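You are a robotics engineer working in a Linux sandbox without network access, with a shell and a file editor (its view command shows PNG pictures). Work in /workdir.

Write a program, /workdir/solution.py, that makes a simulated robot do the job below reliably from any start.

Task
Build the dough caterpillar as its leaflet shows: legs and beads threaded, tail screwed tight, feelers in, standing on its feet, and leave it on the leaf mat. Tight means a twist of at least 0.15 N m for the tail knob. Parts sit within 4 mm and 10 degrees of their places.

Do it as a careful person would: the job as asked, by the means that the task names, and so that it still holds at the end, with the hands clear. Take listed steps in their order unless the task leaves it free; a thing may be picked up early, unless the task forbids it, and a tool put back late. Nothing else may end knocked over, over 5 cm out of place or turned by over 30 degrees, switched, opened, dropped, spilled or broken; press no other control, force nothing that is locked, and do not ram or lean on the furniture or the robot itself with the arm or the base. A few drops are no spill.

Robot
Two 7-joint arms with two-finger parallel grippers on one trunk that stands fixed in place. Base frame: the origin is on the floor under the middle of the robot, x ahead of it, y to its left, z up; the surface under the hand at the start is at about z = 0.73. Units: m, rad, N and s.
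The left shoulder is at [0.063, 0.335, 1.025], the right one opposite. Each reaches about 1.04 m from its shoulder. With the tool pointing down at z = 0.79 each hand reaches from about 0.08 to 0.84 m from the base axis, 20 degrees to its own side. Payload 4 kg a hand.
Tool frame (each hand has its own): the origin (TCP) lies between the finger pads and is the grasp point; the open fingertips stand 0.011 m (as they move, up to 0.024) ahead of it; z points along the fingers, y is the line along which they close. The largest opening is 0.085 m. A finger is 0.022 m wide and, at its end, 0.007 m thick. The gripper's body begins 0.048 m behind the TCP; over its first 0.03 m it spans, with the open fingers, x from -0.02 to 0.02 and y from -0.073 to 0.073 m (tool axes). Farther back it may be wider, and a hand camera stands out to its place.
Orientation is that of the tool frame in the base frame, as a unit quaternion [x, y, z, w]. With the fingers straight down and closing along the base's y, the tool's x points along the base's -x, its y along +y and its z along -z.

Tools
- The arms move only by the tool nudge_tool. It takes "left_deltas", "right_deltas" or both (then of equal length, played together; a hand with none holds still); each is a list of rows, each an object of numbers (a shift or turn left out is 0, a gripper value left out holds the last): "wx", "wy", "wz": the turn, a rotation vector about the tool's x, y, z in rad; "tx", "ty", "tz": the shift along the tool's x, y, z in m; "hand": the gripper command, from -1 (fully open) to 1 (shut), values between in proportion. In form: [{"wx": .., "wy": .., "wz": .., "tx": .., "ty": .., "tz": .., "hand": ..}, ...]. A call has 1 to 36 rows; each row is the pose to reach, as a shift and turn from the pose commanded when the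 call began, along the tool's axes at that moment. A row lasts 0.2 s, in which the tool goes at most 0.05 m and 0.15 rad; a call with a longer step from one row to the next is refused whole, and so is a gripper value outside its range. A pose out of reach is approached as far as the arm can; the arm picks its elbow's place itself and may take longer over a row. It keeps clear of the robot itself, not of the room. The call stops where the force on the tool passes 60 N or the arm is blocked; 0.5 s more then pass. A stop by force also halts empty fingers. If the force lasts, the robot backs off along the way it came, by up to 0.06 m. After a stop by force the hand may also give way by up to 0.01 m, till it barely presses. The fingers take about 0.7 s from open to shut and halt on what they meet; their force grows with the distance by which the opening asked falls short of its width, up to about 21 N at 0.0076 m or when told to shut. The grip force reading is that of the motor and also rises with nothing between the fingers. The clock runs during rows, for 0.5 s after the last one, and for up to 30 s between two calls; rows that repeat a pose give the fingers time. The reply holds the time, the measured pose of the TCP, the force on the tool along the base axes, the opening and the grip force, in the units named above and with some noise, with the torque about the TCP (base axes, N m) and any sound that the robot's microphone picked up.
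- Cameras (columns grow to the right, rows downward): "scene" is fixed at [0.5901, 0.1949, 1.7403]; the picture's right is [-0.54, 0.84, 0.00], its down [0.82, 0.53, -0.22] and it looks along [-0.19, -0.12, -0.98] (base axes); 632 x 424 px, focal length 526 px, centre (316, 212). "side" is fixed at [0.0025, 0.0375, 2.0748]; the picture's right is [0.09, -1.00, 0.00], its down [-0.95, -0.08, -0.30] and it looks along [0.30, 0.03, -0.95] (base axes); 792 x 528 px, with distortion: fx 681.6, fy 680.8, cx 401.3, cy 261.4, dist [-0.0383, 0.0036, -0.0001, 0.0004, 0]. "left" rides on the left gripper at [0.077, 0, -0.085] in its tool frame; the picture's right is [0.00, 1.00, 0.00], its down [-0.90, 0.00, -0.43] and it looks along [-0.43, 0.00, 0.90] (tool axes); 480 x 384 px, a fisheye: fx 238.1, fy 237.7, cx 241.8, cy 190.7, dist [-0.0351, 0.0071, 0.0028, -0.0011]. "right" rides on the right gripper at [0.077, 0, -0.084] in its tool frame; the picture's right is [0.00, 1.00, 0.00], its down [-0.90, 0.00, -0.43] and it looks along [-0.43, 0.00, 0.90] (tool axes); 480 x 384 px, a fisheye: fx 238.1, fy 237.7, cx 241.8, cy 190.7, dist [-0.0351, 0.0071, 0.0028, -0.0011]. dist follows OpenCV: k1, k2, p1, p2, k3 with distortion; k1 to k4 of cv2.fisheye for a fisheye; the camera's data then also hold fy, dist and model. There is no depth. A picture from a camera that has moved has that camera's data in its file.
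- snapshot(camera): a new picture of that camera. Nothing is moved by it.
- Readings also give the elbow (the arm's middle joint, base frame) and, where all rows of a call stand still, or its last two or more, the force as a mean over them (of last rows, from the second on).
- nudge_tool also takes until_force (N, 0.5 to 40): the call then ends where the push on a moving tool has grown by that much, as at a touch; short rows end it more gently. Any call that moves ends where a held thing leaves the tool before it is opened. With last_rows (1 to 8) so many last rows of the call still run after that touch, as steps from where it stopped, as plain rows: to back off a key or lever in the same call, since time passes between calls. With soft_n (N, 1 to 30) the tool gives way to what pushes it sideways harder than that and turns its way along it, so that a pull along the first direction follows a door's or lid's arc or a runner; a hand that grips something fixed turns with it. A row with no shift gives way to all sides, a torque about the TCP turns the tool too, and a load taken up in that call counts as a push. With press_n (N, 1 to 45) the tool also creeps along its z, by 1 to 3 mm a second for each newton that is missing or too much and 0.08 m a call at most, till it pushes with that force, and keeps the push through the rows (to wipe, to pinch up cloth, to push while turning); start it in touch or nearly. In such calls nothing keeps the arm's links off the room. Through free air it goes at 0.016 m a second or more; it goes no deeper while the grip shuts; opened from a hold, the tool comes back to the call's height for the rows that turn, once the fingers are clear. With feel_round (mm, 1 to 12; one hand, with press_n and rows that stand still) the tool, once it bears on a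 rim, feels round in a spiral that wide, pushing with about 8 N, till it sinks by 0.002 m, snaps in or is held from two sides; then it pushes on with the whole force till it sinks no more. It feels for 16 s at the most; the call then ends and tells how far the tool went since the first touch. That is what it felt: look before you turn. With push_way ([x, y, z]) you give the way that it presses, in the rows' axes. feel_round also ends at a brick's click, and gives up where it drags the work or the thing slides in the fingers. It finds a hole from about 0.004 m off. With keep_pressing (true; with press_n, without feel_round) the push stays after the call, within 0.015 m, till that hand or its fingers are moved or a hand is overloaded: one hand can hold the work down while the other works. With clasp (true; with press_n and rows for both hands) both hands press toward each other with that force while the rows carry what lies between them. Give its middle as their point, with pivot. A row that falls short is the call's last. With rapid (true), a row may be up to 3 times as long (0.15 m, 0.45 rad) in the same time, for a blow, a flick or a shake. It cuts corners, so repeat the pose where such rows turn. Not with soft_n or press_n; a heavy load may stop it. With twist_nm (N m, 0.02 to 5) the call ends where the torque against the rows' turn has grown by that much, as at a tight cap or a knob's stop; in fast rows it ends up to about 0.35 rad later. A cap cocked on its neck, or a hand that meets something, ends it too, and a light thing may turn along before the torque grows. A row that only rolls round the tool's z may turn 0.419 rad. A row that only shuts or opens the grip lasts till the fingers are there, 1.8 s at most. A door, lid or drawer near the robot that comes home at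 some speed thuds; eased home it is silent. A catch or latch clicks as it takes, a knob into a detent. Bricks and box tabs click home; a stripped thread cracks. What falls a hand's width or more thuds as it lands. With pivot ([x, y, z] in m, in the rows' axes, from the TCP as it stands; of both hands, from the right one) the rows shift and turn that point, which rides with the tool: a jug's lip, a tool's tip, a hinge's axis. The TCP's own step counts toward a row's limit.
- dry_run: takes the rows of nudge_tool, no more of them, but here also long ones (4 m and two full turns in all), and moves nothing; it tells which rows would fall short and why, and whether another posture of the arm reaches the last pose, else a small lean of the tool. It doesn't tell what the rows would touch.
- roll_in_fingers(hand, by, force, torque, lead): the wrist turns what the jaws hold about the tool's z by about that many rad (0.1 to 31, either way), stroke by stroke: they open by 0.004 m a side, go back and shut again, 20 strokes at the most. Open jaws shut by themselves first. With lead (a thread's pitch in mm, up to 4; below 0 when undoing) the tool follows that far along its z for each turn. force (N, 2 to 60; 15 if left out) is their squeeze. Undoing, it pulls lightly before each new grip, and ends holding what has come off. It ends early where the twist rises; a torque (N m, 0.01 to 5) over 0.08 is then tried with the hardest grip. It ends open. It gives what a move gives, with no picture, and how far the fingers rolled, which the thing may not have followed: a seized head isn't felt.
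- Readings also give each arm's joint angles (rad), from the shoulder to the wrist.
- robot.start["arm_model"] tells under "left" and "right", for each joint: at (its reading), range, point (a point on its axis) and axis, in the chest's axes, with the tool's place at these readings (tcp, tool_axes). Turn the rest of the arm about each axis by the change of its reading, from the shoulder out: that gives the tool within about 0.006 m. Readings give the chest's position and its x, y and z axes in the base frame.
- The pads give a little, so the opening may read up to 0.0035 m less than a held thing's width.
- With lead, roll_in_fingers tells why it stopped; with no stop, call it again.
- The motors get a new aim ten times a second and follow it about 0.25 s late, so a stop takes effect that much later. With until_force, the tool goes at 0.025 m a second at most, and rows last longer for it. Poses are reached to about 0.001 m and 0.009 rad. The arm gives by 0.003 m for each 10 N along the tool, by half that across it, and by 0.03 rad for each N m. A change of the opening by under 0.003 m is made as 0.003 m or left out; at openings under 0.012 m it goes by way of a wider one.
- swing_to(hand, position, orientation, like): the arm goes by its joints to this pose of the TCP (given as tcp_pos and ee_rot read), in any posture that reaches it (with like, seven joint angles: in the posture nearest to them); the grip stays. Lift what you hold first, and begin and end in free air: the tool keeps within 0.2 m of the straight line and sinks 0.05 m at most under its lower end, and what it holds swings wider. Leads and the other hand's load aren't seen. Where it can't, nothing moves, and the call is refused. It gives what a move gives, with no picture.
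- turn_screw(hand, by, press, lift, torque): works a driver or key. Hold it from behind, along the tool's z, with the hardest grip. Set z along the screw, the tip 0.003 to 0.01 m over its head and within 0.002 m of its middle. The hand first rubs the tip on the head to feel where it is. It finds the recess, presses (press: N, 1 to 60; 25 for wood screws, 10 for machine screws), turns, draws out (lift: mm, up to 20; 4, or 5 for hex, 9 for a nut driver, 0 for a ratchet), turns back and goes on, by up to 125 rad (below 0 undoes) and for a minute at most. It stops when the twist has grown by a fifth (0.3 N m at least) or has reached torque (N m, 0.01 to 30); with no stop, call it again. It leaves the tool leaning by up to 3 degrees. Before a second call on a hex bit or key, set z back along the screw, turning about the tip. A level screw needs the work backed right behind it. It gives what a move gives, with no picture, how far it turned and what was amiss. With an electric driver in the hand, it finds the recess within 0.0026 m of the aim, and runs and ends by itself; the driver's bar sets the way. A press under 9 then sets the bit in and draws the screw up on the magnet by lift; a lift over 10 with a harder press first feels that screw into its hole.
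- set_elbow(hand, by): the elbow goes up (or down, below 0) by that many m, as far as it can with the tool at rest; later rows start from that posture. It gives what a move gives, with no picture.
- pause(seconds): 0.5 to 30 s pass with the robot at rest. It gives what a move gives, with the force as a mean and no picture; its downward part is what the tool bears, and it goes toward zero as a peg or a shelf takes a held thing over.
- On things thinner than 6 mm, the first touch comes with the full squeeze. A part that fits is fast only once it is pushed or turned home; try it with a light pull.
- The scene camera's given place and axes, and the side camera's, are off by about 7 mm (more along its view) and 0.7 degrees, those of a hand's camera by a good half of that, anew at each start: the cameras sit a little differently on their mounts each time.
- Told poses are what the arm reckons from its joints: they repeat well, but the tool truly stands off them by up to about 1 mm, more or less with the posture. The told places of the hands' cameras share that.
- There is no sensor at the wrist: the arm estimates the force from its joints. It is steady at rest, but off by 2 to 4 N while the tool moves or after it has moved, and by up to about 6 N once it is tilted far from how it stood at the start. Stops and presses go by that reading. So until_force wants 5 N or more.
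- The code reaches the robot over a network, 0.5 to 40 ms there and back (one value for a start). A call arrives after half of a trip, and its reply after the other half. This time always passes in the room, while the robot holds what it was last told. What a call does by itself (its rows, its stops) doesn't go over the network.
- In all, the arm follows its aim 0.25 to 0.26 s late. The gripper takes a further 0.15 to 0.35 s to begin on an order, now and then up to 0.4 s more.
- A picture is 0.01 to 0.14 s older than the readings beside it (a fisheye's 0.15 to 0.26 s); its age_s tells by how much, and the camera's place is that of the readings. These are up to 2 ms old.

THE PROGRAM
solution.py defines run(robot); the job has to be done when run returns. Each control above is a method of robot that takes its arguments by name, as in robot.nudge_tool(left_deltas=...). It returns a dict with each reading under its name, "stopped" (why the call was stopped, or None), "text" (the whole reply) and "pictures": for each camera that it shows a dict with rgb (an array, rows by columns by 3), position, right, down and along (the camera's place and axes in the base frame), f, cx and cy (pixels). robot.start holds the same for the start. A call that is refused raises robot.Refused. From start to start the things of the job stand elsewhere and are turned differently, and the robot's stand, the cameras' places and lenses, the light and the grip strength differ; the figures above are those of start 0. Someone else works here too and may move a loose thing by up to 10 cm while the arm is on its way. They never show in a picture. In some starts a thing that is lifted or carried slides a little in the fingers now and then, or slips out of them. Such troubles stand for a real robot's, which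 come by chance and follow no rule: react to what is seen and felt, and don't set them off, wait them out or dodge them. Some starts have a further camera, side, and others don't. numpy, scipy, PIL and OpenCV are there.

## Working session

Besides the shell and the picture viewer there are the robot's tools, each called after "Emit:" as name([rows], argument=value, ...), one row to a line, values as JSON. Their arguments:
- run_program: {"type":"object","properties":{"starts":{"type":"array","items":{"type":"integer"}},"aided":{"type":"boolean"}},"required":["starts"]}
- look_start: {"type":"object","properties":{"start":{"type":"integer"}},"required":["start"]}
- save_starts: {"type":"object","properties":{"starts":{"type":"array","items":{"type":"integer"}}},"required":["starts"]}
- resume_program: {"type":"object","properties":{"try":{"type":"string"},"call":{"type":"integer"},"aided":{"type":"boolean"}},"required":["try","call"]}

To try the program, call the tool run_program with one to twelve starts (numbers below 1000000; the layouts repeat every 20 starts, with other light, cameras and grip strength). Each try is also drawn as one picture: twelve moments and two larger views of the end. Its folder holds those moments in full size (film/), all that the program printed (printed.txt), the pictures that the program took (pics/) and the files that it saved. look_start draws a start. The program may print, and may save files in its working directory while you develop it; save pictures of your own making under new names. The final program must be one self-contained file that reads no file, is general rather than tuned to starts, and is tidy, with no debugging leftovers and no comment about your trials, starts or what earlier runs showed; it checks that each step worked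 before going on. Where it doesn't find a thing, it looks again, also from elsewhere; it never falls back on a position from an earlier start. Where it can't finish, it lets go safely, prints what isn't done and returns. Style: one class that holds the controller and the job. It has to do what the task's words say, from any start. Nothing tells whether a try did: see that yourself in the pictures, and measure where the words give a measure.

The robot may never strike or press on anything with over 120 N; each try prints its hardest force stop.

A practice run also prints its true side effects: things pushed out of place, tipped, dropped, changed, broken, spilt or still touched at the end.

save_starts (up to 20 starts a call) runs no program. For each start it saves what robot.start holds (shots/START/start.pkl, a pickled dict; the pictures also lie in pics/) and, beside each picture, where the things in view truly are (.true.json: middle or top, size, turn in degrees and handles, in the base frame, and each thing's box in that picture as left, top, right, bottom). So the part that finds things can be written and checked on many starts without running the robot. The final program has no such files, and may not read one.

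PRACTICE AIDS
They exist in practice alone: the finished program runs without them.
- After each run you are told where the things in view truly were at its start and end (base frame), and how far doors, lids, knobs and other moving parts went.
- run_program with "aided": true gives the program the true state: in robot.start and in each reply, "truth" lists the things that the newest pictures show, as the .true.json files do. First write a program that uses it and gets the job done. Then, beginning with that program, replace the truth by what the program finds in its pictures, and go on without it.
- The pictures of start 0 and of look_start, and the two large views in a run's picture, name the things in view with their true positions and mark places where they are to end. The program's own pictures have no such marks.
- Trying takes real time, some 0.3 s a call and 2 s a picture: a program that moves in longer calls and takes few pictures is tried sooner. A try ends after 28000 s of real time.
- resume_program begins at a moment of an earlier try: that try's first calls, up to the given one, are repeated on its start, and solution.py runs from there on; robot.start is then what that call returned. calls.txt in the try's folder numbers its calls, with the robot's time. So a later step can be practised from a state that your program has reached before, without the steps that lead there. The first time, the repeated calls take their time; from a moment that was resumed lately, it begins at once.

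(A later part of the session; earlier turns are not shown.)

View /workdir/v/side_0.png

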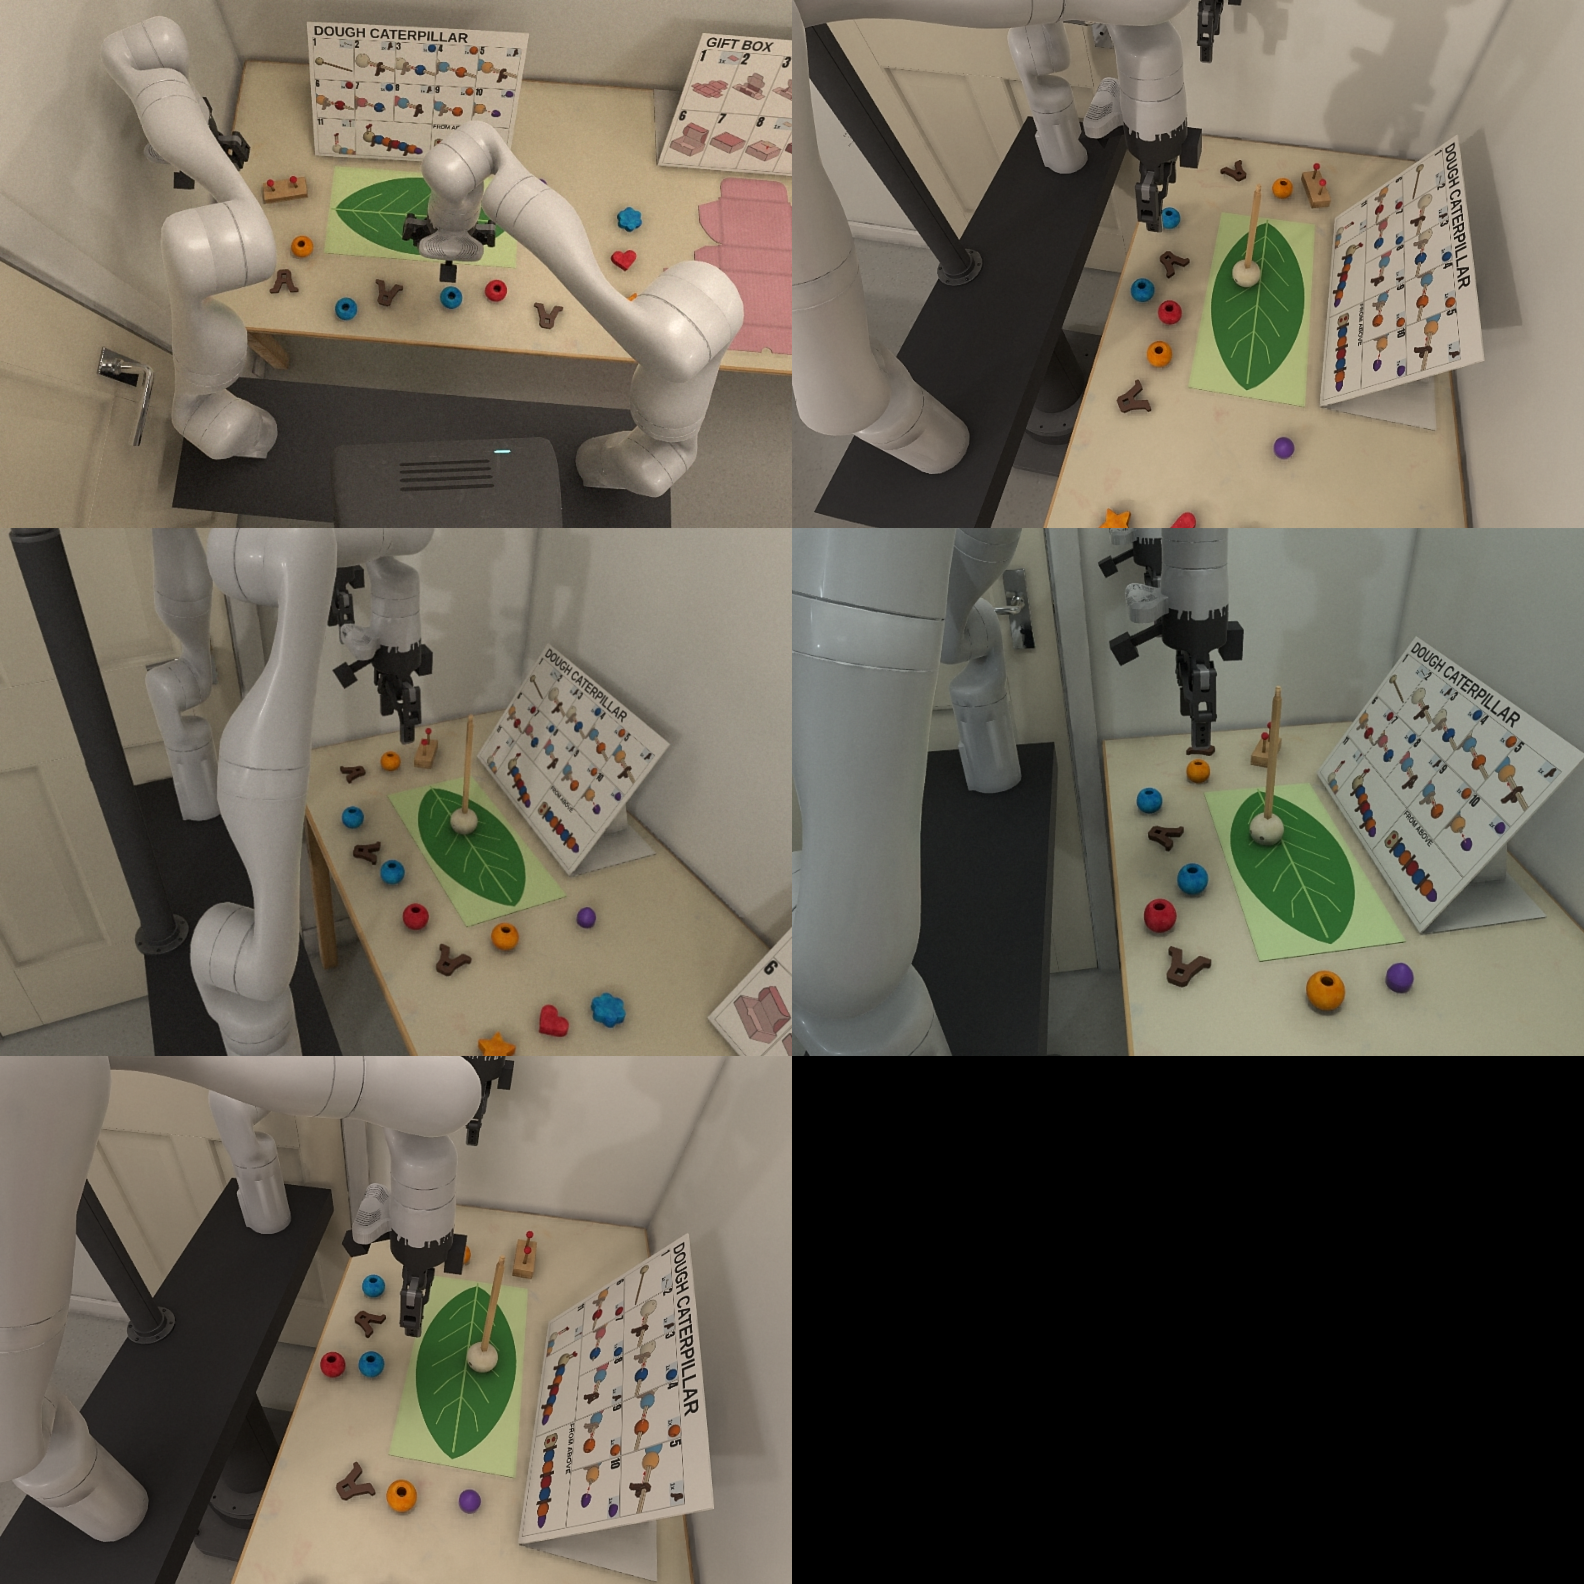

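View /workdir/v/side_1.png

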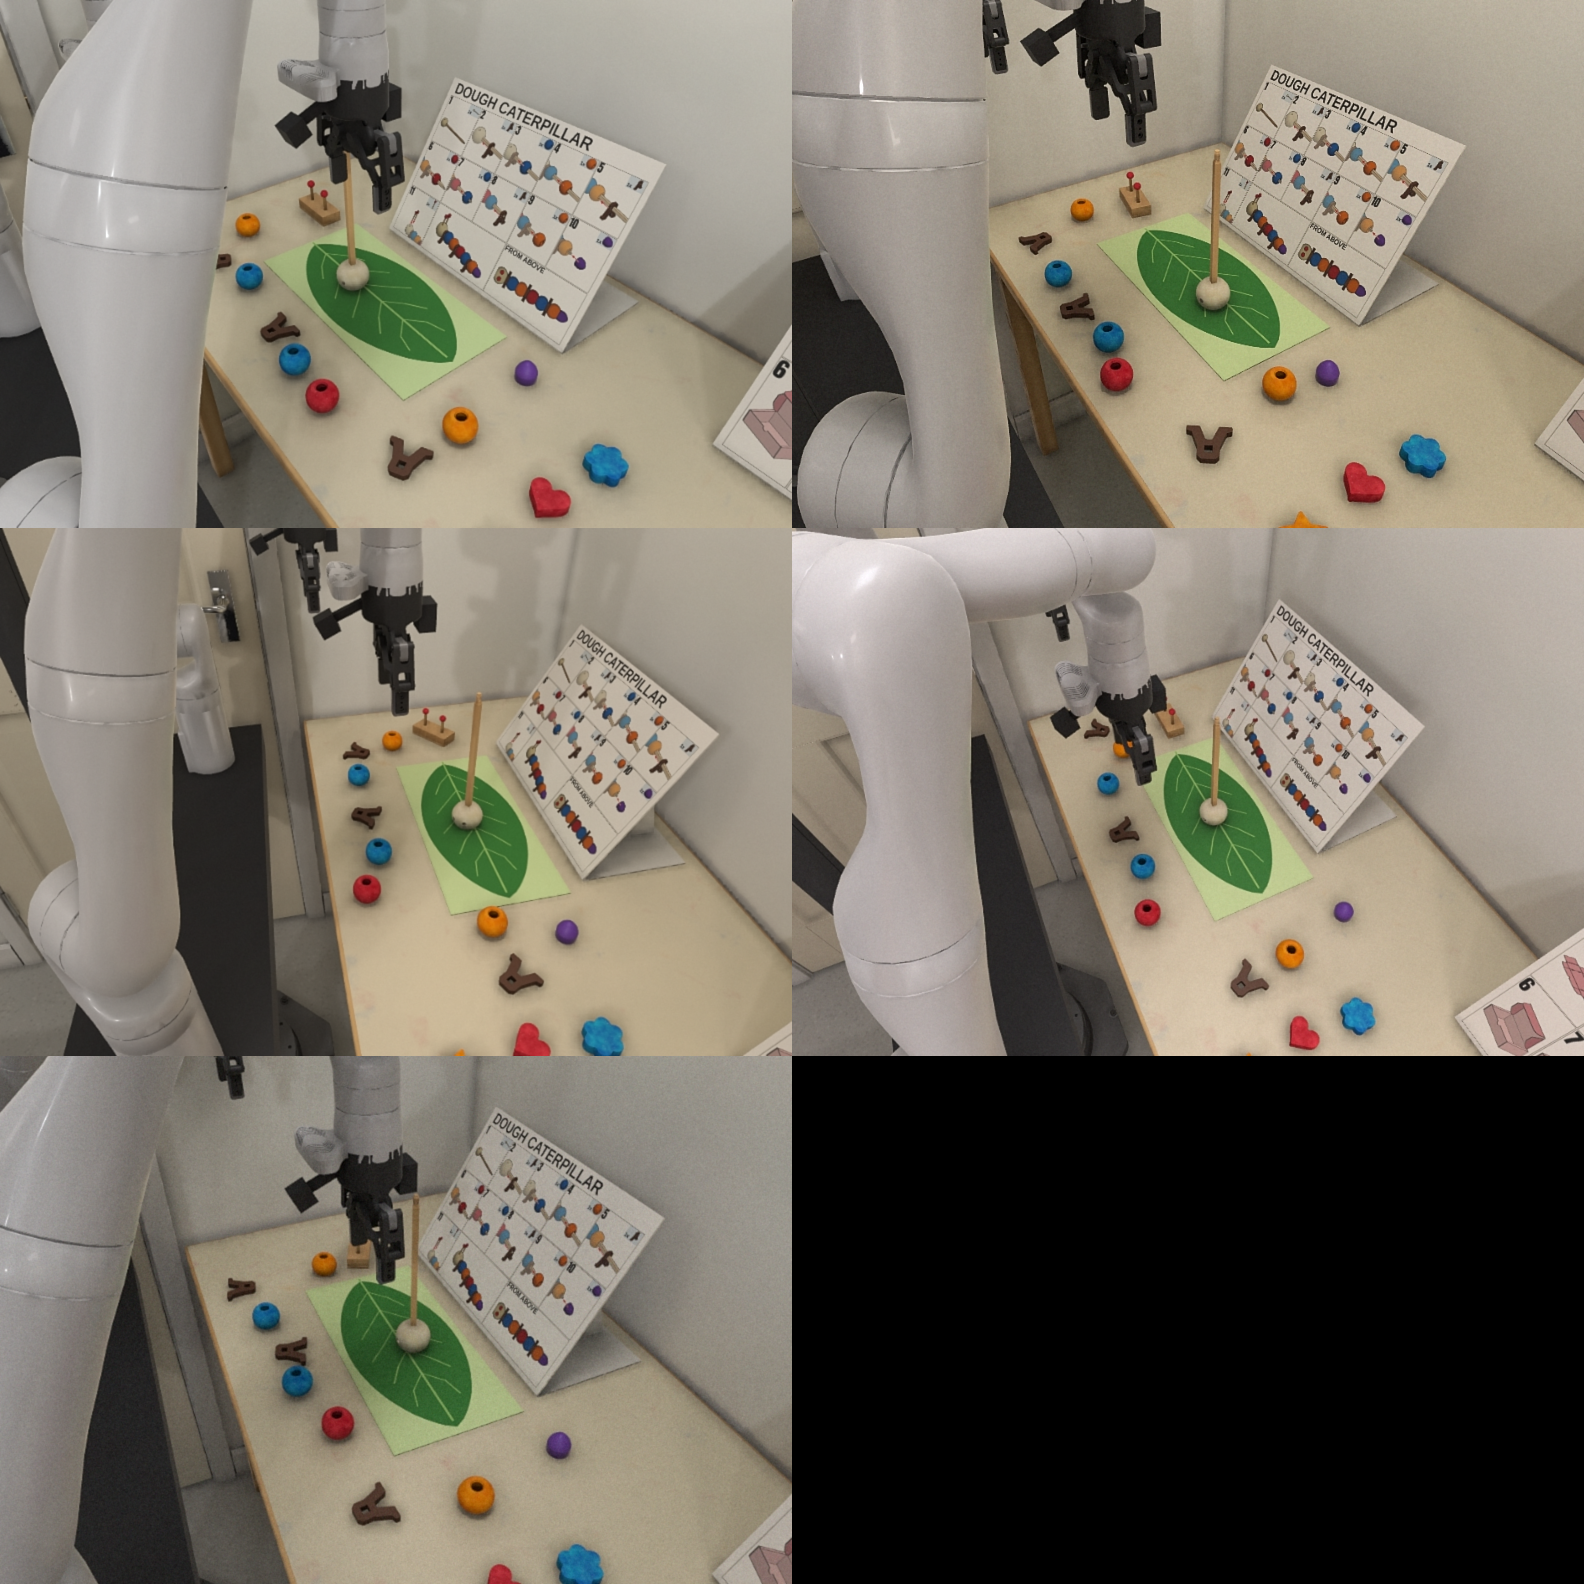

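View /workdir/v/scene_0.png

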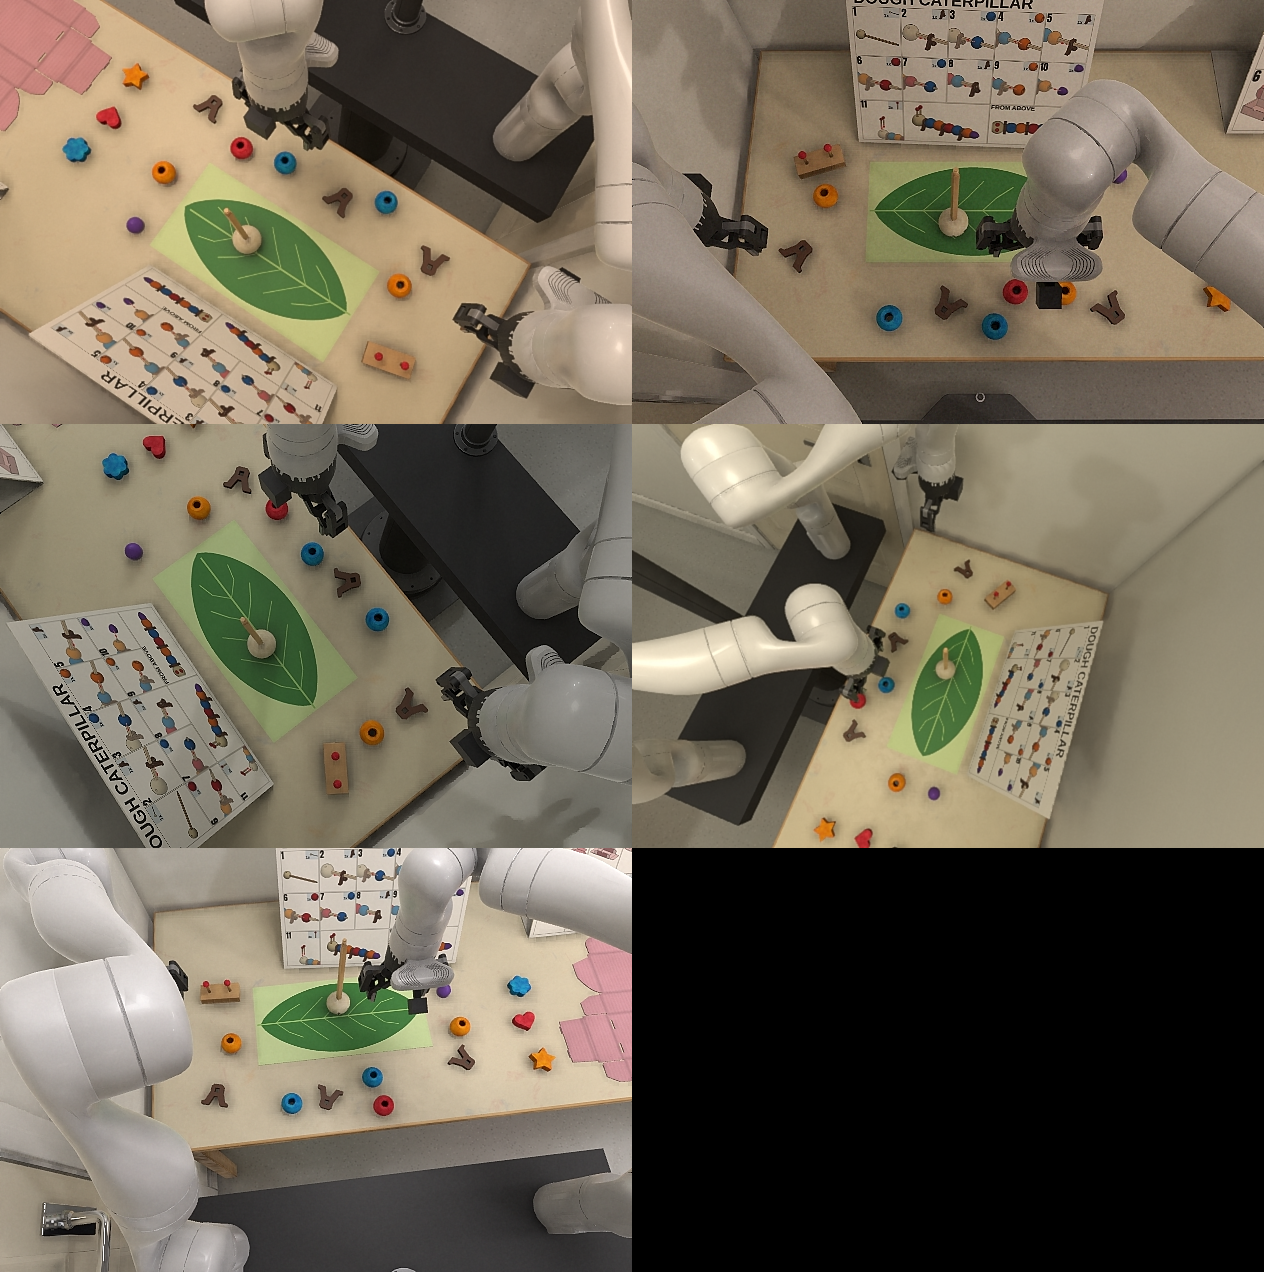

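```bash
cd /workdir; cat > tab.py <<'E'
import json,glob,pickle
import numpy as np
for s in range(20):
    T={}
    for f in sorted(glob.glob(f'shots/{s}/pics/*.true.json')):
        for t in json.load(open(f))['things']:
            c=t.get('centre',t.get('top'))
            T[(t['name'],tuple(c))]=t
    d=pickle.load(open(f'shots/{s}/start.pkl','rb'))
    print('==',s,'L',d['left_tcp_pos'],'R',d['right_tcp_pos'],d['chest position'],d['chest axes'][0])
    out={}
    for (n,c),t in T.items():
        out.setdefault(n,[]).append(f"({c[0]:.3f},{c[1]:.3f},{c[2]:.3f};{t.get('yaw')})")
    for n in out: 
        if n in('leaf mat','caterpillar head','leg piece','tail knob','feeler block','dough caterpillar leaflet'): print('  ',n[:10],' '.join(out[n]))
    print('  sizes',set((n,tuple(t.get('size',[]))) for (n,c),t in T.items()) if s in(0,7) else '')
E
python3 tab.py
```

```text
== 0 L [0.4801, 0.4035, 1.0417] R [0.376, -0.004, 1.014] [-0.0001, -0.0, 1.0247] [1.0, 0.0004, 0.0]
   leaf mat (0.535,0.040,0.732;-90.0)
   caterpilla (0.524,-0.005,0.864;-6.0)
   leg piece (0.357,0.102,0.735;-11.0) (0.337,-0.226,0.735;-5.0) (0.366,0.314,0.735;-172.0)
   tail knob (0.619,-0.203,0.747;-69.0)
   feeler blo (0.565,0.338,0.741;-76.0)
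   dough cate (0.756,0.077,0.863;-89.0)
  sizes {('leg piece', (0.048, 0.058, 0.01)), ('dough caterpillar leaflet', (0.42, 0.193, 0.265)), ('leaf mat', (0.4, 0.2)), ('tail knob', (0.032, 0.032, 0.034)), ('door lever', ()), ('dough bead', (0.044, 0.044, 0.036)), ('feeler block', (0.09, 0.04, 0.022)), ('caterpillar head', (0.054, 0.054, 0.265)), ('feeler', (0.015, 0.015, 0.059))}
== 1 L [0.3806, 0.3886, 1.0359] R [0.3753, -0.0167, 1.0456] [-0.0, -0.0001, 1.0248] [1.0, 0.0, 0.0]
   leaf mat (0.535,0.040,0.732;-90.0)
   caterpilla (0.506,0.079,0.864;24.0)
   leg piece (0.355,0.091,0.735;-37.0) (0.346,-0.200,0.735;35.0) (0.451,0.362,0.735;134.0)
   tail knob (0.605,-0.236,0.747;-98.0)
   feeler blo (0.631,0.334,0.741;-72.0)
  sizes 
== 2 L [0.3892, 0.3792, 1.064] R [0.3761, 0.0143, 1.0562] [0.0001, -0.0001, 1.0248] [1.0, 0.0, 0.0]
   leaf mat (0.535,0.040,0.732;-90.0)
   caterpilla (0.541,0.079,0.864;-8.0)
   leg piece (0.334,0.080,0.735;-29.0) (0.375,-0.221,0.735;36.0) (0.394,0.342,0.735;-177.0)
   tail knob (0.632,-0.224,0.747;-92.0)
   feeler blo (0.571,0.346,0.741;-124.0)
  sizes 
== 3 L [0.3767, 0.3919, 1.0016] R [0.3763, -0.0052, 0.9987] [-0.0, -0.0001, 1.0249] [1.0, 0.0004, 0.0]
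   leaf mat (0.535,0.040,0.732;-90.0)
   caterpilla (0.510,0.088,0.864;32.0)
   leg piece (0.346,0.119,0.735;-33.0) (0.337,-0.159,0.735;57.0) (0.461,0.396,0.735;145.0)
   tail knob (0.595,-0.222,0.747;-113.0)
   feeler blo (0.583,0.355,0.741;-119.0)
   dough cate (0.754,0.058,0.863;-90.0)
  sizes 
== 4 L [0.4866, 0.3957, 0.9835] R [0.4582, -0.0407, 0.9692] [-0.0002, -0.0002, 1.0248] [1.0, 0.0, 0.0]
   leaf mat (0.535,0.040,0.732;-90.0)
   caterpilla (0.561,0.043,0.864;21.0)
   leg piece (0.339,0.095,0.735;-24.0) (0.392,-0.221,0.735;44.0) (0.375,0.336,0.735;165.0)
   tail knob (0.569,-0.213,0.747;-55.0)
   feeler blo (0.623,0.316,0.741;-92.0)
   dough cate (0.757,-0.057,0.863;-94.0)
  sizes 
== 5 L [0.3142, 0.3353, 0.9619] R [0.4577, -0.0425, 0.9982] [-0.0002, -0.0002, 1.025] [1.0, 0.0, 0.0]
   leaf mat (0.535,0.040,0.732;-90.0)
   caterpilla (0.525,0.090,0.864;-6.0)
   leg piece (0.367,0.065,0.735;1.0) (0.376,-0.237,0.735;27.0) (0.369,0.286,0.735;154.0)
   tail knob (0.595,-0.234,0.747;-56.0)
   dough cate (0.768,-0.026,0.863;-90.0)
   feeler blo (0.599,0.316,0.741;-90.0)
  sizes 
== 6 L [0.3285, 0.3221, 1.0675] R [0.3752, -0.0081, 1.0674] [0.0002, -0.0, 1.0249] [1.0, 0.0, 0.0]
   leaf mat (0.535,0.040,0.732;-90.0)
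   caterpilla (0.518,-0.014,0.864;-14.0)
   leg piece (0.326,0.087,0.735;-14.0) (0.356,-0.237,0.735;53.0) (0.346,0.301,0.735;-171.0)
   tail knob (0.557,-0.234,0.747;-82.0)
   feeler blo (0.561,0.324,0.741;-102.0)
  sizes 
== 7 L [0.3003, 0.3473, 1.0601] R [0.3756, -0.023, 1.0495] [-0.0001, -0.0002, 1.025] [1.0, 0.0, 0.0]
   leaf mat (0.535,0.040,0.732;-90.0)
   caterpilla (0.524,0.039,0.864;35.0)
   leg piece (0.345,0.095,0.735;-29.0) (0.490,-0.287,0.735;25.0) (0.366,0.306,0.735;146.0)
   tail knob (0.589,-0.235,0.747;-81.0)
   feeler blo (0.543,0.340,0.741;-54.0)
  sizes {('leg piece', (0.048, 0.058, 0.01)), ('leaf mat', (0.4, 0.2)), ('tail knob', (0.032, 0.032, 0.034)), ('door lever', ()), ('dough bead', (0.044, 0.044, 0.036)), ('feeler block', (0.09, 0.04, 0.022)), ('caterpillar head', (0.054, 0.054, 0.265)), ('feeler', (0.015, 0.015, 0.059))}
== 8 L [0.3697, 0.3986, 1.0072] R [0.3764, 0.0079, 1.0087] [0.0001, -0.0001, 1.0249] [1.0, 0.0, 0.0]
   leaf mat (0.535,0.040,0.732;-90.0)
   caterpilla (0.531,0.040,0.864;-3.0)
   leg piece (0.355,0.080,0.735;3.0) (0.432,-0.276,0.735;13.0) (0.403,0.369,0.735;139.0)
   tail knob (0.641,-0.242,0.747;-87.0)
   feeler blo (0.558,0.325,0.741;-92.0)
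   dough cate (0.757,0.093,0.863;-88.0)
  sizes 
== 9 L [0.3847, 0.3843, 1.0612] R [0.4589, -0.0352, 0.9664] [0.0001, 0.0001, 1.0248] [1.0, 0.0, 0.0]
   leaf mat (0.535,0.040,0.732;-90.0)
   caterpilla (0.550,0.033,0.864;-23.0)
   leg piece (0.367,0.090,0.735;-20.0) (0.378,-0.227,0.735;4.0) (0.333,0.286,0.735;166.0)
   tail knob (0.639,-0.238,0.747;-69.0)
   dough cate (0.762,0.067,0.863;-90.0)
   feeler blo (0.565,0.310,0.741;-115.0)
  sizes 
== 10 L [0.3332, 0.3177, 0.9899] R [0.3745, 0.0252, 1.016] [-0.0001, 0.0, 1.0249] [1.0, 0.0004, 0.0]
   leaf mat (0.535,0.040,0.732;-90.0)
   caterpilla (0.552,0.071,0.864;-5.0)
   leg piece (0.331,0.081,0.735;-32.0) (0.359,-0.243,0.735;-10.0) (0.350,0.307,0.735;-175.0)
   tail knob (0.573,-0.211,0.747;-93.0)
   feeler blo (0.531,0.360,0.741;-102.0)
   dough cate (0.767,0.070,0.863;-89.0)
  sizes 
== 11 L [0.4765, 0.4075, 0.9957] R [0.3762, 0.0031, 0.9977] [-0.0001, -0.0, 1.025] [1.0, 0.0, 0.0]
   leaf mat (0.535,0.040,0.732;-90.0)
   caterpilla (0.489,0.009,0.864;-15.0)
   leg piece (0.346,0.099,0.735;-34.0) (0.371,-0.189,0.735;37.0) (0.336,0.330,0.735;172.0)
   tail knob (0.579,-0.233,0.747;-91.0)
   feeler blo (0.584,0.311,0.741;-61.0)
   dough cate (0.767,-0.067,0.863;-88.0)
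  sizes 
== 12 L [0.413, 0.3531, 0.9836] R [0.376, -0.0148, 1.0376] [-0.0, -0.0001, 1.0247] [1.0, 0.0, 0.0]
   leaf mat (0.535,0.040,0.732;-90.0)
   caterpilla (0.576,0.072,0.864;33.0)
   leg piece (0.379,0.092,0.735;-20.0) (0.348,-0.237,0.735;21.0) (0.356,0.271,0.735;173.0)
   tail knob (0.529,-0.239,0.747;-82.0)
   feeler blo (0.566,0.310,0.741;-84.0)
   dough cate (0.761,0.029,0.863;-88.0)
  sizes 
== 13 L [0.5478, 0.4211, 0.9962] R [0.3762, -0.0087, 1.072] [-0.0001, -0.0001, 1.0251] [1.0, 0.0004, 0.0]
   leaf mat (0.535,0.040,0.732;-90.0)
   caterpilla (0.551,-0.007,0.864;20.0)
   leg piece (0.338,0.082,0.735;0.0) (0.397,-0.198,0.735;4.0) (0.416,0.332,0.735;-172.0)
   tail knob (0.595,-0.205,0.747;-59.0)
   feeler blo (0.613,0.307,0.741;-102.0)
  sizes 
== 14 L [0.4797, 0.4037, 1.0048] R [0.4583, -0.0355, 0.9932] [-0.0001, 0.0001, 1.0248] [1.0, 0.0, 0.0]
   leaf mat (0.535,0.040,0.732;-90.0)
   caterpilla (0.552,0.055,0.864;25.0)
   leg piece (0.357,0.092,0.735;-5.0) (0.333,-0.187,0.735;-2.0) (0.375,0.364,0.735;146.0)
   tail knob (0.658,-0.213,0.747;-72.0)
   feeler blo (0.584,0.311,0.741;-111.0)
   dough cate (0.756,0.090,0.863;-90.0)
  sizes 
== 15 L [0.4505, 0.4169, 1.0718] R [0.3747, 0.0325, 0.9814] [0.0, 0.0001, 1.0249] [1.0, 0.0004, 0.0]
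   leaf mat (0.535,0.040,0.732;-90.0)
   caterpilla (0.540,0.096,0.864;-17.0)
   leg piece (0.361,0.121,0.735;-34.0) (0.370,-0.215,0.735;30.0) (0.376,0.342,0.735;145.0)
   tail knob (0.614,-0.201,0.747;-74.0)
   feeler blo (0.544,0.332,0.741;-92.0)
   dough cate (0.754,0.096,0.863;-89.0)
  sizes 
== 16 L [0.3817, 0.3876, 1.0126] R [0.3764, -0.0126, 1.0011] [0.0, 0.0, 1.0247] [1.0, 0.0, 0.0]
   leaf mat (0.535,0.040,0.732;-90.0)
   caterpilla (0.503,0.014,0.864;10.0)
   leg piece (0.364,0.091,0.735;-16.0) (0.337,-0.201,0.735;18.0) (0.349,0.343,0.735;145.0)
   tail knob (0.534,-0.221,0.747;-64.0)
   feeler blo (0.536,0.334,0.741;-110.0)
   dough cate (0.754,0.001,0.863;-92.0)
  sizes 
== 17 L [0.3483, 0.4168, 0.9745] R [0.376, 0.0114, 0.9665] [0.0001, -0.0, 1.0247] [1.0, 0.0004, 0.0]
   leaf mat (0.535,0.040,0.732;-90.0)
   caterpilla (0.519,0.085,0.864;17.0)
   leg piece (0.344,0.105,0.735;-12.0) (0.364,-0.249,0.735;53.0) (0.367,0.320,0.735;140.0)
   tail knob (0.693,-0.203,0.747;-86.0)
   feeler blo (0.542,0.324,0.741;-127.0)
   dough cate (0.755,0.056,0.863;-91.0)
  sizes 
== 18 L [0.4399, 0.4162, 1.0213] R [0.3763, 0.0006, 1.0127] [0.0, 0.0, 1.0248] [1.0, 0.0, 0.0]
   leaf mat (0.535,0.040,0.732;-90.0)
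   caterpilla (0.547,0.070,0.864;6.0)
   leg piece (0.359,0.082,0.735;9.0) (0.330,-0.205,0.735;27.0) (0.352,0.310,0.735;170.0)
   tail knob (0.645,-0.206,0.747;-81.0)
   feeler blo (0.543,0.358,0.741;-77.0)
  sizes 
== 19 L [0.4837, 0.3987, 1.0667] R [0.3758, -0.0218, 1.0004] [0.0, -0.0001, 1.0248] [1.0, 0.0004, 0.0]
   leaf mat (0.535,0.040,0.732;-90.0)
   caterpilla (0.571,0.072,0.864;11.0)
   leg piece (0.380,0.086,0.735;-16.0) (0.317,-0.205,0.735;25.0) (0.362,0.357,0.735;174.0)
   tail knob (0.580,-0.224,0.747;-92.0)
   dough cate (0.749,0.007,0.863;-90.0)
   feeler blo (0.714,0.292,0.741;-121.0)
  sizes 
```

```bash
cd /workdir; mkdir -p dev; cat > dev/base.py <<'E'
import numpy as np, cv2, time, pickle
from scipy.spatial.transform import Rotation as Rot

def frame(z, y=None, x=None):
    z=np.array(z,float); z/=np.linalg.norm(z)
    if y is not None:
        y=np.array(y,float); y=y-z*(y@z); y/=np.linalg.norm(y); x=np.cross(y,z)
    else:
        x=np.array(x,float); x=x-z*(x@z); x/=np.linalg.norm(x); y=np.cross(z,x)
    return np.stack([x,y,z],1)
def Rz(a): return Rot.from_rotvec([0,0,a]).as_matrix()
def Ry(a): return Rot.from_rotvec([0,a,0]).as_matrix()
def Rx(a): return Rot.from_rotvec([a,0,0]).as_matrix()
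DOWN=frame([0,0,-1],y=[0,1,0])
D=np.radians

class Ctl:
    def __init__(s, robot):
        s.r=robot; s.last=robot.start; s.n=0
        s.grip={'left':-1.,'right':-1.}
    def pose(s,h):
        return np.array(s.last[h+'_tcp_pos']), Rot.from_quat(s.last[h+'_ee_rot']).as_matrix()
    def call(s,name,**k):
        r=getattr(s.r,name)(**k)
        if 'left_tcp_pos' in r: s.last=r
        return r
    def rows(s,h,way,step=0.04,ang=0.12):
        p0,R0=s.pose(h); out=[]; p,R=p0,R0
        for (q,Q) in way:
            q=np.array(q,float)
            rv=Rot.from_matrix(R.T@Q).as_rotvec()
            n=max(1,int(np.ceil(max(np.linalg.norm(q-p)/step,np.linalg.norm(rv)/ang))))
            for i in range(1,n+1):
                pi=p+(q-p)*i/n; Ri=R@Rot.from_rotvec(rv*i/n).as_matrix()
                out.append((pi,Ri))
            p,R=q,Q
        return out
    def enc(s,h,poses):
        p0,R0=s.pose(h); rows=[]
        for pi,Ri in poses:
            t=R0.T@(pi-p0); w=Rot.from_matrix(R0.T@Ri).as_rotvec()
            rows.append(dict(tx=t[0],ty=t[1],tz=t[2],wx=w[0],wy=w[1],wz=w[2]))
        return [{k:float(v) for k,v in r.items()} for r in rows]
    def move(s,h,p,R=None,step=0.04,ang=0.12,**k):
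        if R is None: R=s.pose(h)[1]
        ps=s.rows(h,[(p,R)],step,ang)
        while ps:
            c,ps=ps[:20],ps[20:]
            r=s.call('nudge_tool',**{h+'_deltas':s.enc(h,c)},**k)
            if r['stopped']: print('stopped',r['stopped']); break
        q,Q=s.pose(h)
        print(h,'to',np.round(p,4),'err',np.round((q-p)*1000,1),np.round(np.degrees(Rot.from_matrix(Q@R.T).as_rotvec()),2),'J',s.last[h+'_joint angles'],'F',s.last[h+'_contact_force'])
        return r
    def hand(s,h,w):
        v=float(np.clip(1-2*w/0.085,-1,1))
        r=s.call('nudge_tool',**{h+'_deltas':[{'hand':v}]})
        print(h,'grip',w,'->',r[h+'_gripper_width'],r[h+'_finger_force'])
        return r
    def snap(s,cam,tag=''):
        r=s.call('snapshot',camera=cam)
        p=r['pictures'][cam]
        pickle.dump((p,{k:v for k,v in s.last.items() if k not in('pictures',)},r.get('truth')),open(f'snap_{s.n:03d}_{cam}_{tag}.pkl','wb')); s.n+=1
        return p
E
cat > dev/ex1.py <<'E'
def run(robot):
    c=Ctl(robot)
    print(dir(robot))
    r=c.move('right',[0.40,-0.1,1.08],DOWN); print(r['text']); print(r.keys(), r['pictures'].keys())
    c.move('left',[0.48,0.40,1.08],DOWN)
    # leaflet views
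    Rl=Ry(-D(40))@DOWN
    c.move('right',[0.62,-0.09,1.08],Rl)
    r=robot.snapshot(camera='right'); print(r['text']); print(r.keys())
    c.move('right',[0.72,-0.05,1.00],Rl); c.snap('right')
    c.move('right',[0.72,0.08,1.04],Rl); c.snap('right')
    c.move('right',[0.72,0.19,1.00],Rl); c.snap('right')
    Rl=Ry(-D(10))@DOWN
    c.move('right',[0.72,0.19,0.97],Rl); c.snap('right')
    c.move('right',[0.69,0.19,0.89],Rl); c.snap('right')
    c.move('right',[0.72,0.19,1.05],Rl)
    c.move('right',[0.72,-0.13,1.05],Rl)
    c.move('right',[0.69,-0.13,0.89],Rl); c.snap('right')
    c.move('right',[0.69,-0.13,1.08],Rl)
    c.move('right',[0.40,-0.2,1.08],DOWN)
    c.move('right',[0.36,-0.226,0.80],DOWN); c.snap('right')
    c.move('right',[0.36,-0.226,0.77],DOWN); c.snap('right')
    c.move('right',[0.40,-0.119,0.82],DOWN); c.snap('right')
    c.move('right',[0.40,-0.119,0.87],DOWN)
    c.move('right',[0.47,-0.005,0.87],DOWN); c.snap('right')
    c.move('right',[0.47,-0.005,0.80],DOWN); c.snap('right')
    c.move('right',[0.42,-0.005,0.87],DOWN)
    c.move('right',[0.42,-0.005,1.04],DOWN); 
    c.move('right',[0.52,-0.005,1.04],DOWN); c.snap('right')
    c.move('right',[0.52,-0.2,1.04],DOWN)
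    c.move('right',[0.62,-0.2,0.80],DOWN); c.snap('right')
    c.move('left',[0.565,0.338,0.83],DOWN); c.snap('left')
    c.move('left',[0.50,0.338,0.80],Ry(-D(30))@DOWN); c.snap('left')
E
cat dev/base.py dev/ex1.py > solution.py
```

```text
(no output)
```

Emit:
run_program(starts=[0], aided=true)

```text
start 0: the program ran to its end; ended at 46 s after 42 calls; force stops 0; side effects: none; picture: runs/002_start0/film.png
truly, at the start (base frame, m): leaf mat top [0.535, 0.04, 0.732], turned -90.0 degrees; caterpillar head middle [0.524, -0.005, 0.864], turned -6.0 degrees; leg piece middle [0.357, 0.102, 0.735], turned -11.0 degrees; dough bead middle [0.356, -0.029, 0.748], turned 95.0 degrees; dough bead middle [0.44, 0.284, 0.748], turned 97.0 degrees; leg piece middle [0.337, -0.226, 0.735], turned -5.0 degrees; dough bead middle [0.379, -0.119, 0.748], turned 86.0 degrees; dough bead middle [0.315, 0.179, 0.748], turned 64.0 degrees; leg piece middle [0.366, 0.314, 0.735], turned -172.0 degrees; dough bead middle [0.504, -0.218, 0.748], turned 91.0 degrees; feeler middle [0.559, 0.361, 0.765], turned 104.0 degrees; feeler middle [0.571, 0.314, 0.765], turned 104.0 degrees; tail knob middle [0.619, -0.203, 0.747], turned -69.0 degrees; feeler block middle [0.565, 0.338, 0.741], turned -76.0 degrees; door lever middle [0.088, 0.522, 1.021], turned to -0.0 degrees (shut 0.0, open 40.0); dough caterpillar leaflet middle [0.756, 0.077, 0.863], turned -89.0 degrees
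truly, at the end (base frame, m): leaf mat top [0.535, 0.04, 0.732], turned -90.0 degrees; caterpillar head middle [0.524, -0.005, 0.864], turned -6.0 degrees; leg piece middle [0.357, 0.102, 0.735], turned -11.0 degrees; dough bead middle [0.356, -0.029, 0.748], turned 95.0 degrees; dough bead middle [0.44, 0.284, 0.748], turned 97.0 degrees; leg piece middle [0.337, -0.226, 0.735], turned -5.0 degrees; dough bead middle [0.379, -0.119, 0.748], turned 86.0 degrees; dough bead middle [0.315, 0.179, 0.748], turned 64.0 degrees; leg piece middle [0.366, 0.314, 0.735], turned -172.0 degrees; dough bead middle [0.504, -0.218, 0.748], turned 91.0 degrees; feeler middle [0.559, 0.361, 0.765], turned 104.0 degrees; feeler middle [0.571, 0.314, 0.765], turned 104.0 degrees; tail knob middle [0.619, -0.203, 0.747], turned -69.0 degrees; feeler block middle [0.565, 0.338, 0.741], turned -76.0 degrees; flower middle [0.56, -0.395, 0.739], turned -55.0 degrees; heart middle [0.467, -0.383, 0.739], turned -80.0 degrees
truly, parts that move: door lever turns from 0 (shut) to 40 (open) degrees: -0 at the start, -0 to -0 on the way, -0 at the end
 -3.3 -63.2] [  0.69 -24.55   0.06] J [0.822, 1.239, 0.157, 0.066, 0.267, 1.401, 2.351] F [2.3, -0.8, -0.7]
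right to [ 0.72 -0.13  1.05] err [ 0.1  0.  -0.7] [0.09 0.24 0.24] J [0.304, 0.916, -0.052, 0.421, 0.094, 1.642, 2.827] F [0.3, 0.5, -1.1]
right to [ 0.69 -0.13  0.89] err [ 0.8 -0.1  0.4] [0.08 0.24 0.35] J [0.312, 0.85, -0.038, 1.07, 0.094, 1.061, 2.772] F [0.3, 0.6, -0.1]
right to [ 0.69 -0.13  1.08] err [-0.8  0.4  0.6] [-0.32 -0.1  -0.26] J [0.319, 0.805, -0.061, 0.548, 0.112, 1.625, 2.794] F [1.2, 0.0, -1.4]
right to [ 0.4  -0.2   1.08] err [ 0.5  0.4 -1.1] [ 0.46 -0.23 -0.23] J [0.251, 0.131, -0.124, 1.614, 0.012, 1.393, 2.761] F [-0.2, 0.1, -0.2]
right to [ 0.36  -0.226  0.8  ] err [-0.6 -0.8  0.4] [-0.23  0.11  0.23] J [0.276, 0.48, -0.07, 2.257, 0.087, 0.41, 2.728] F [0.5, 1.4, 1.0]
right to [ 0.36  -0.226  0.77 ] err [-0.2 -0.2 -0.5] [-0.23  0.   -0.23] J [0.291, 0.569, -0.054, 2.276, 0.106, 0.3, 2.7] F [0.9, 1.3, -0.4]
right to [ 0.4   -0.119  0.82 ] err [0.  0.1 0.6] [0.23 0.23 0.11] J [0.48, 0.546, -0.094, 1.974, 0.075, 0.625, 2.522] F [1.0, 1.6, 0.6]
right to [ 0.4   -0.119  0.87 ] err [-0.9 -0.9 -0.6] [-0.11 -0.34  0.11] J [0.469, 0.447, -0.115, 1.93, 0.077, 0.764, 2.515] F [1.0, 2.0, -0.9]
right to [ 0.47  -0.005  0.87 ] err [0.2 0.4 1.8] [ 0.11  0.11 -0.11] J [0.611, 0.675, -0.093, 1.48, 0.066, 0.99, 2.421] F [0.5, 0.8, -0.2]
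right to [ 0.47  -0.005  0.8  ] err [ 0.3 -0.1 -1.1] [0.11 0.23 0.  ] J [0.607, 0.784, -0.098, 1.546, 0.091, 0.819, 2.402] F [-0.1, 1.1, 0.6]
right to [ 0.42  -0.005  0.87 ] err [-0.2  0.  -0.1] [-0.34 -0.23  0.  ] J [0.675, 0.602, -0.093, 1.632, 0.073, 0.911, 2.344] F [1.0, 0.8, -0.1]
right to [ 0.42  -0.005  1.04 ] err [ 0.  -0.9  0.8] [ 0.23 -0.11  0.  ] J [0.66, 0.433, -0.11, 1.325, 0.045, 1.384, 2.374] F [0.9, 1.1, -1.8]
right to [ 0.52  -0.005  1.04 ] err [-0.7  1.1 -0.7] [0.11 0.   0.  ] J [0.567, 0.639, -0.101, 0.981, 0.059, 1.524, 2.491] F [0.1, 0.9, -1.2]
right to [ 0.52 -0.2   1.04] err [0.7 0.  0. ] [0.11 0.11 0.  ] J [0.225, 0.421, -0.073, 1.344, 0.028, 1.379, 2.845] F [0.0, 1.1, -0.5]
right to [ 0.62 -0.2   0.8 ] err [-0.5 -1.9  0.4] [-0.46  0.11  0.  ] J [0.176, 0.874, -0.094, 1.332, 0.098, 0.944, 2.848] F [0.5, 0.6, -0.4]
left to [0.565 0.338 0.83 ] err [-0.1  1.3 -0.5] [0.11 0.11 0.  ] J [0.461, 0.817, 0.819, 1.621, -0.677, 1.011, -2.567] F [1.0, -1.0, -0.2]
left to [0.5   0.338 0.8  ] err [-0.7 -0.5  0.1] [0.11 0.09 0.03] J [0.532, 0.689, 0.78, 2.407, -2.22, 0.585, -0.979] F [0.7, -0.4, -2.3]
```

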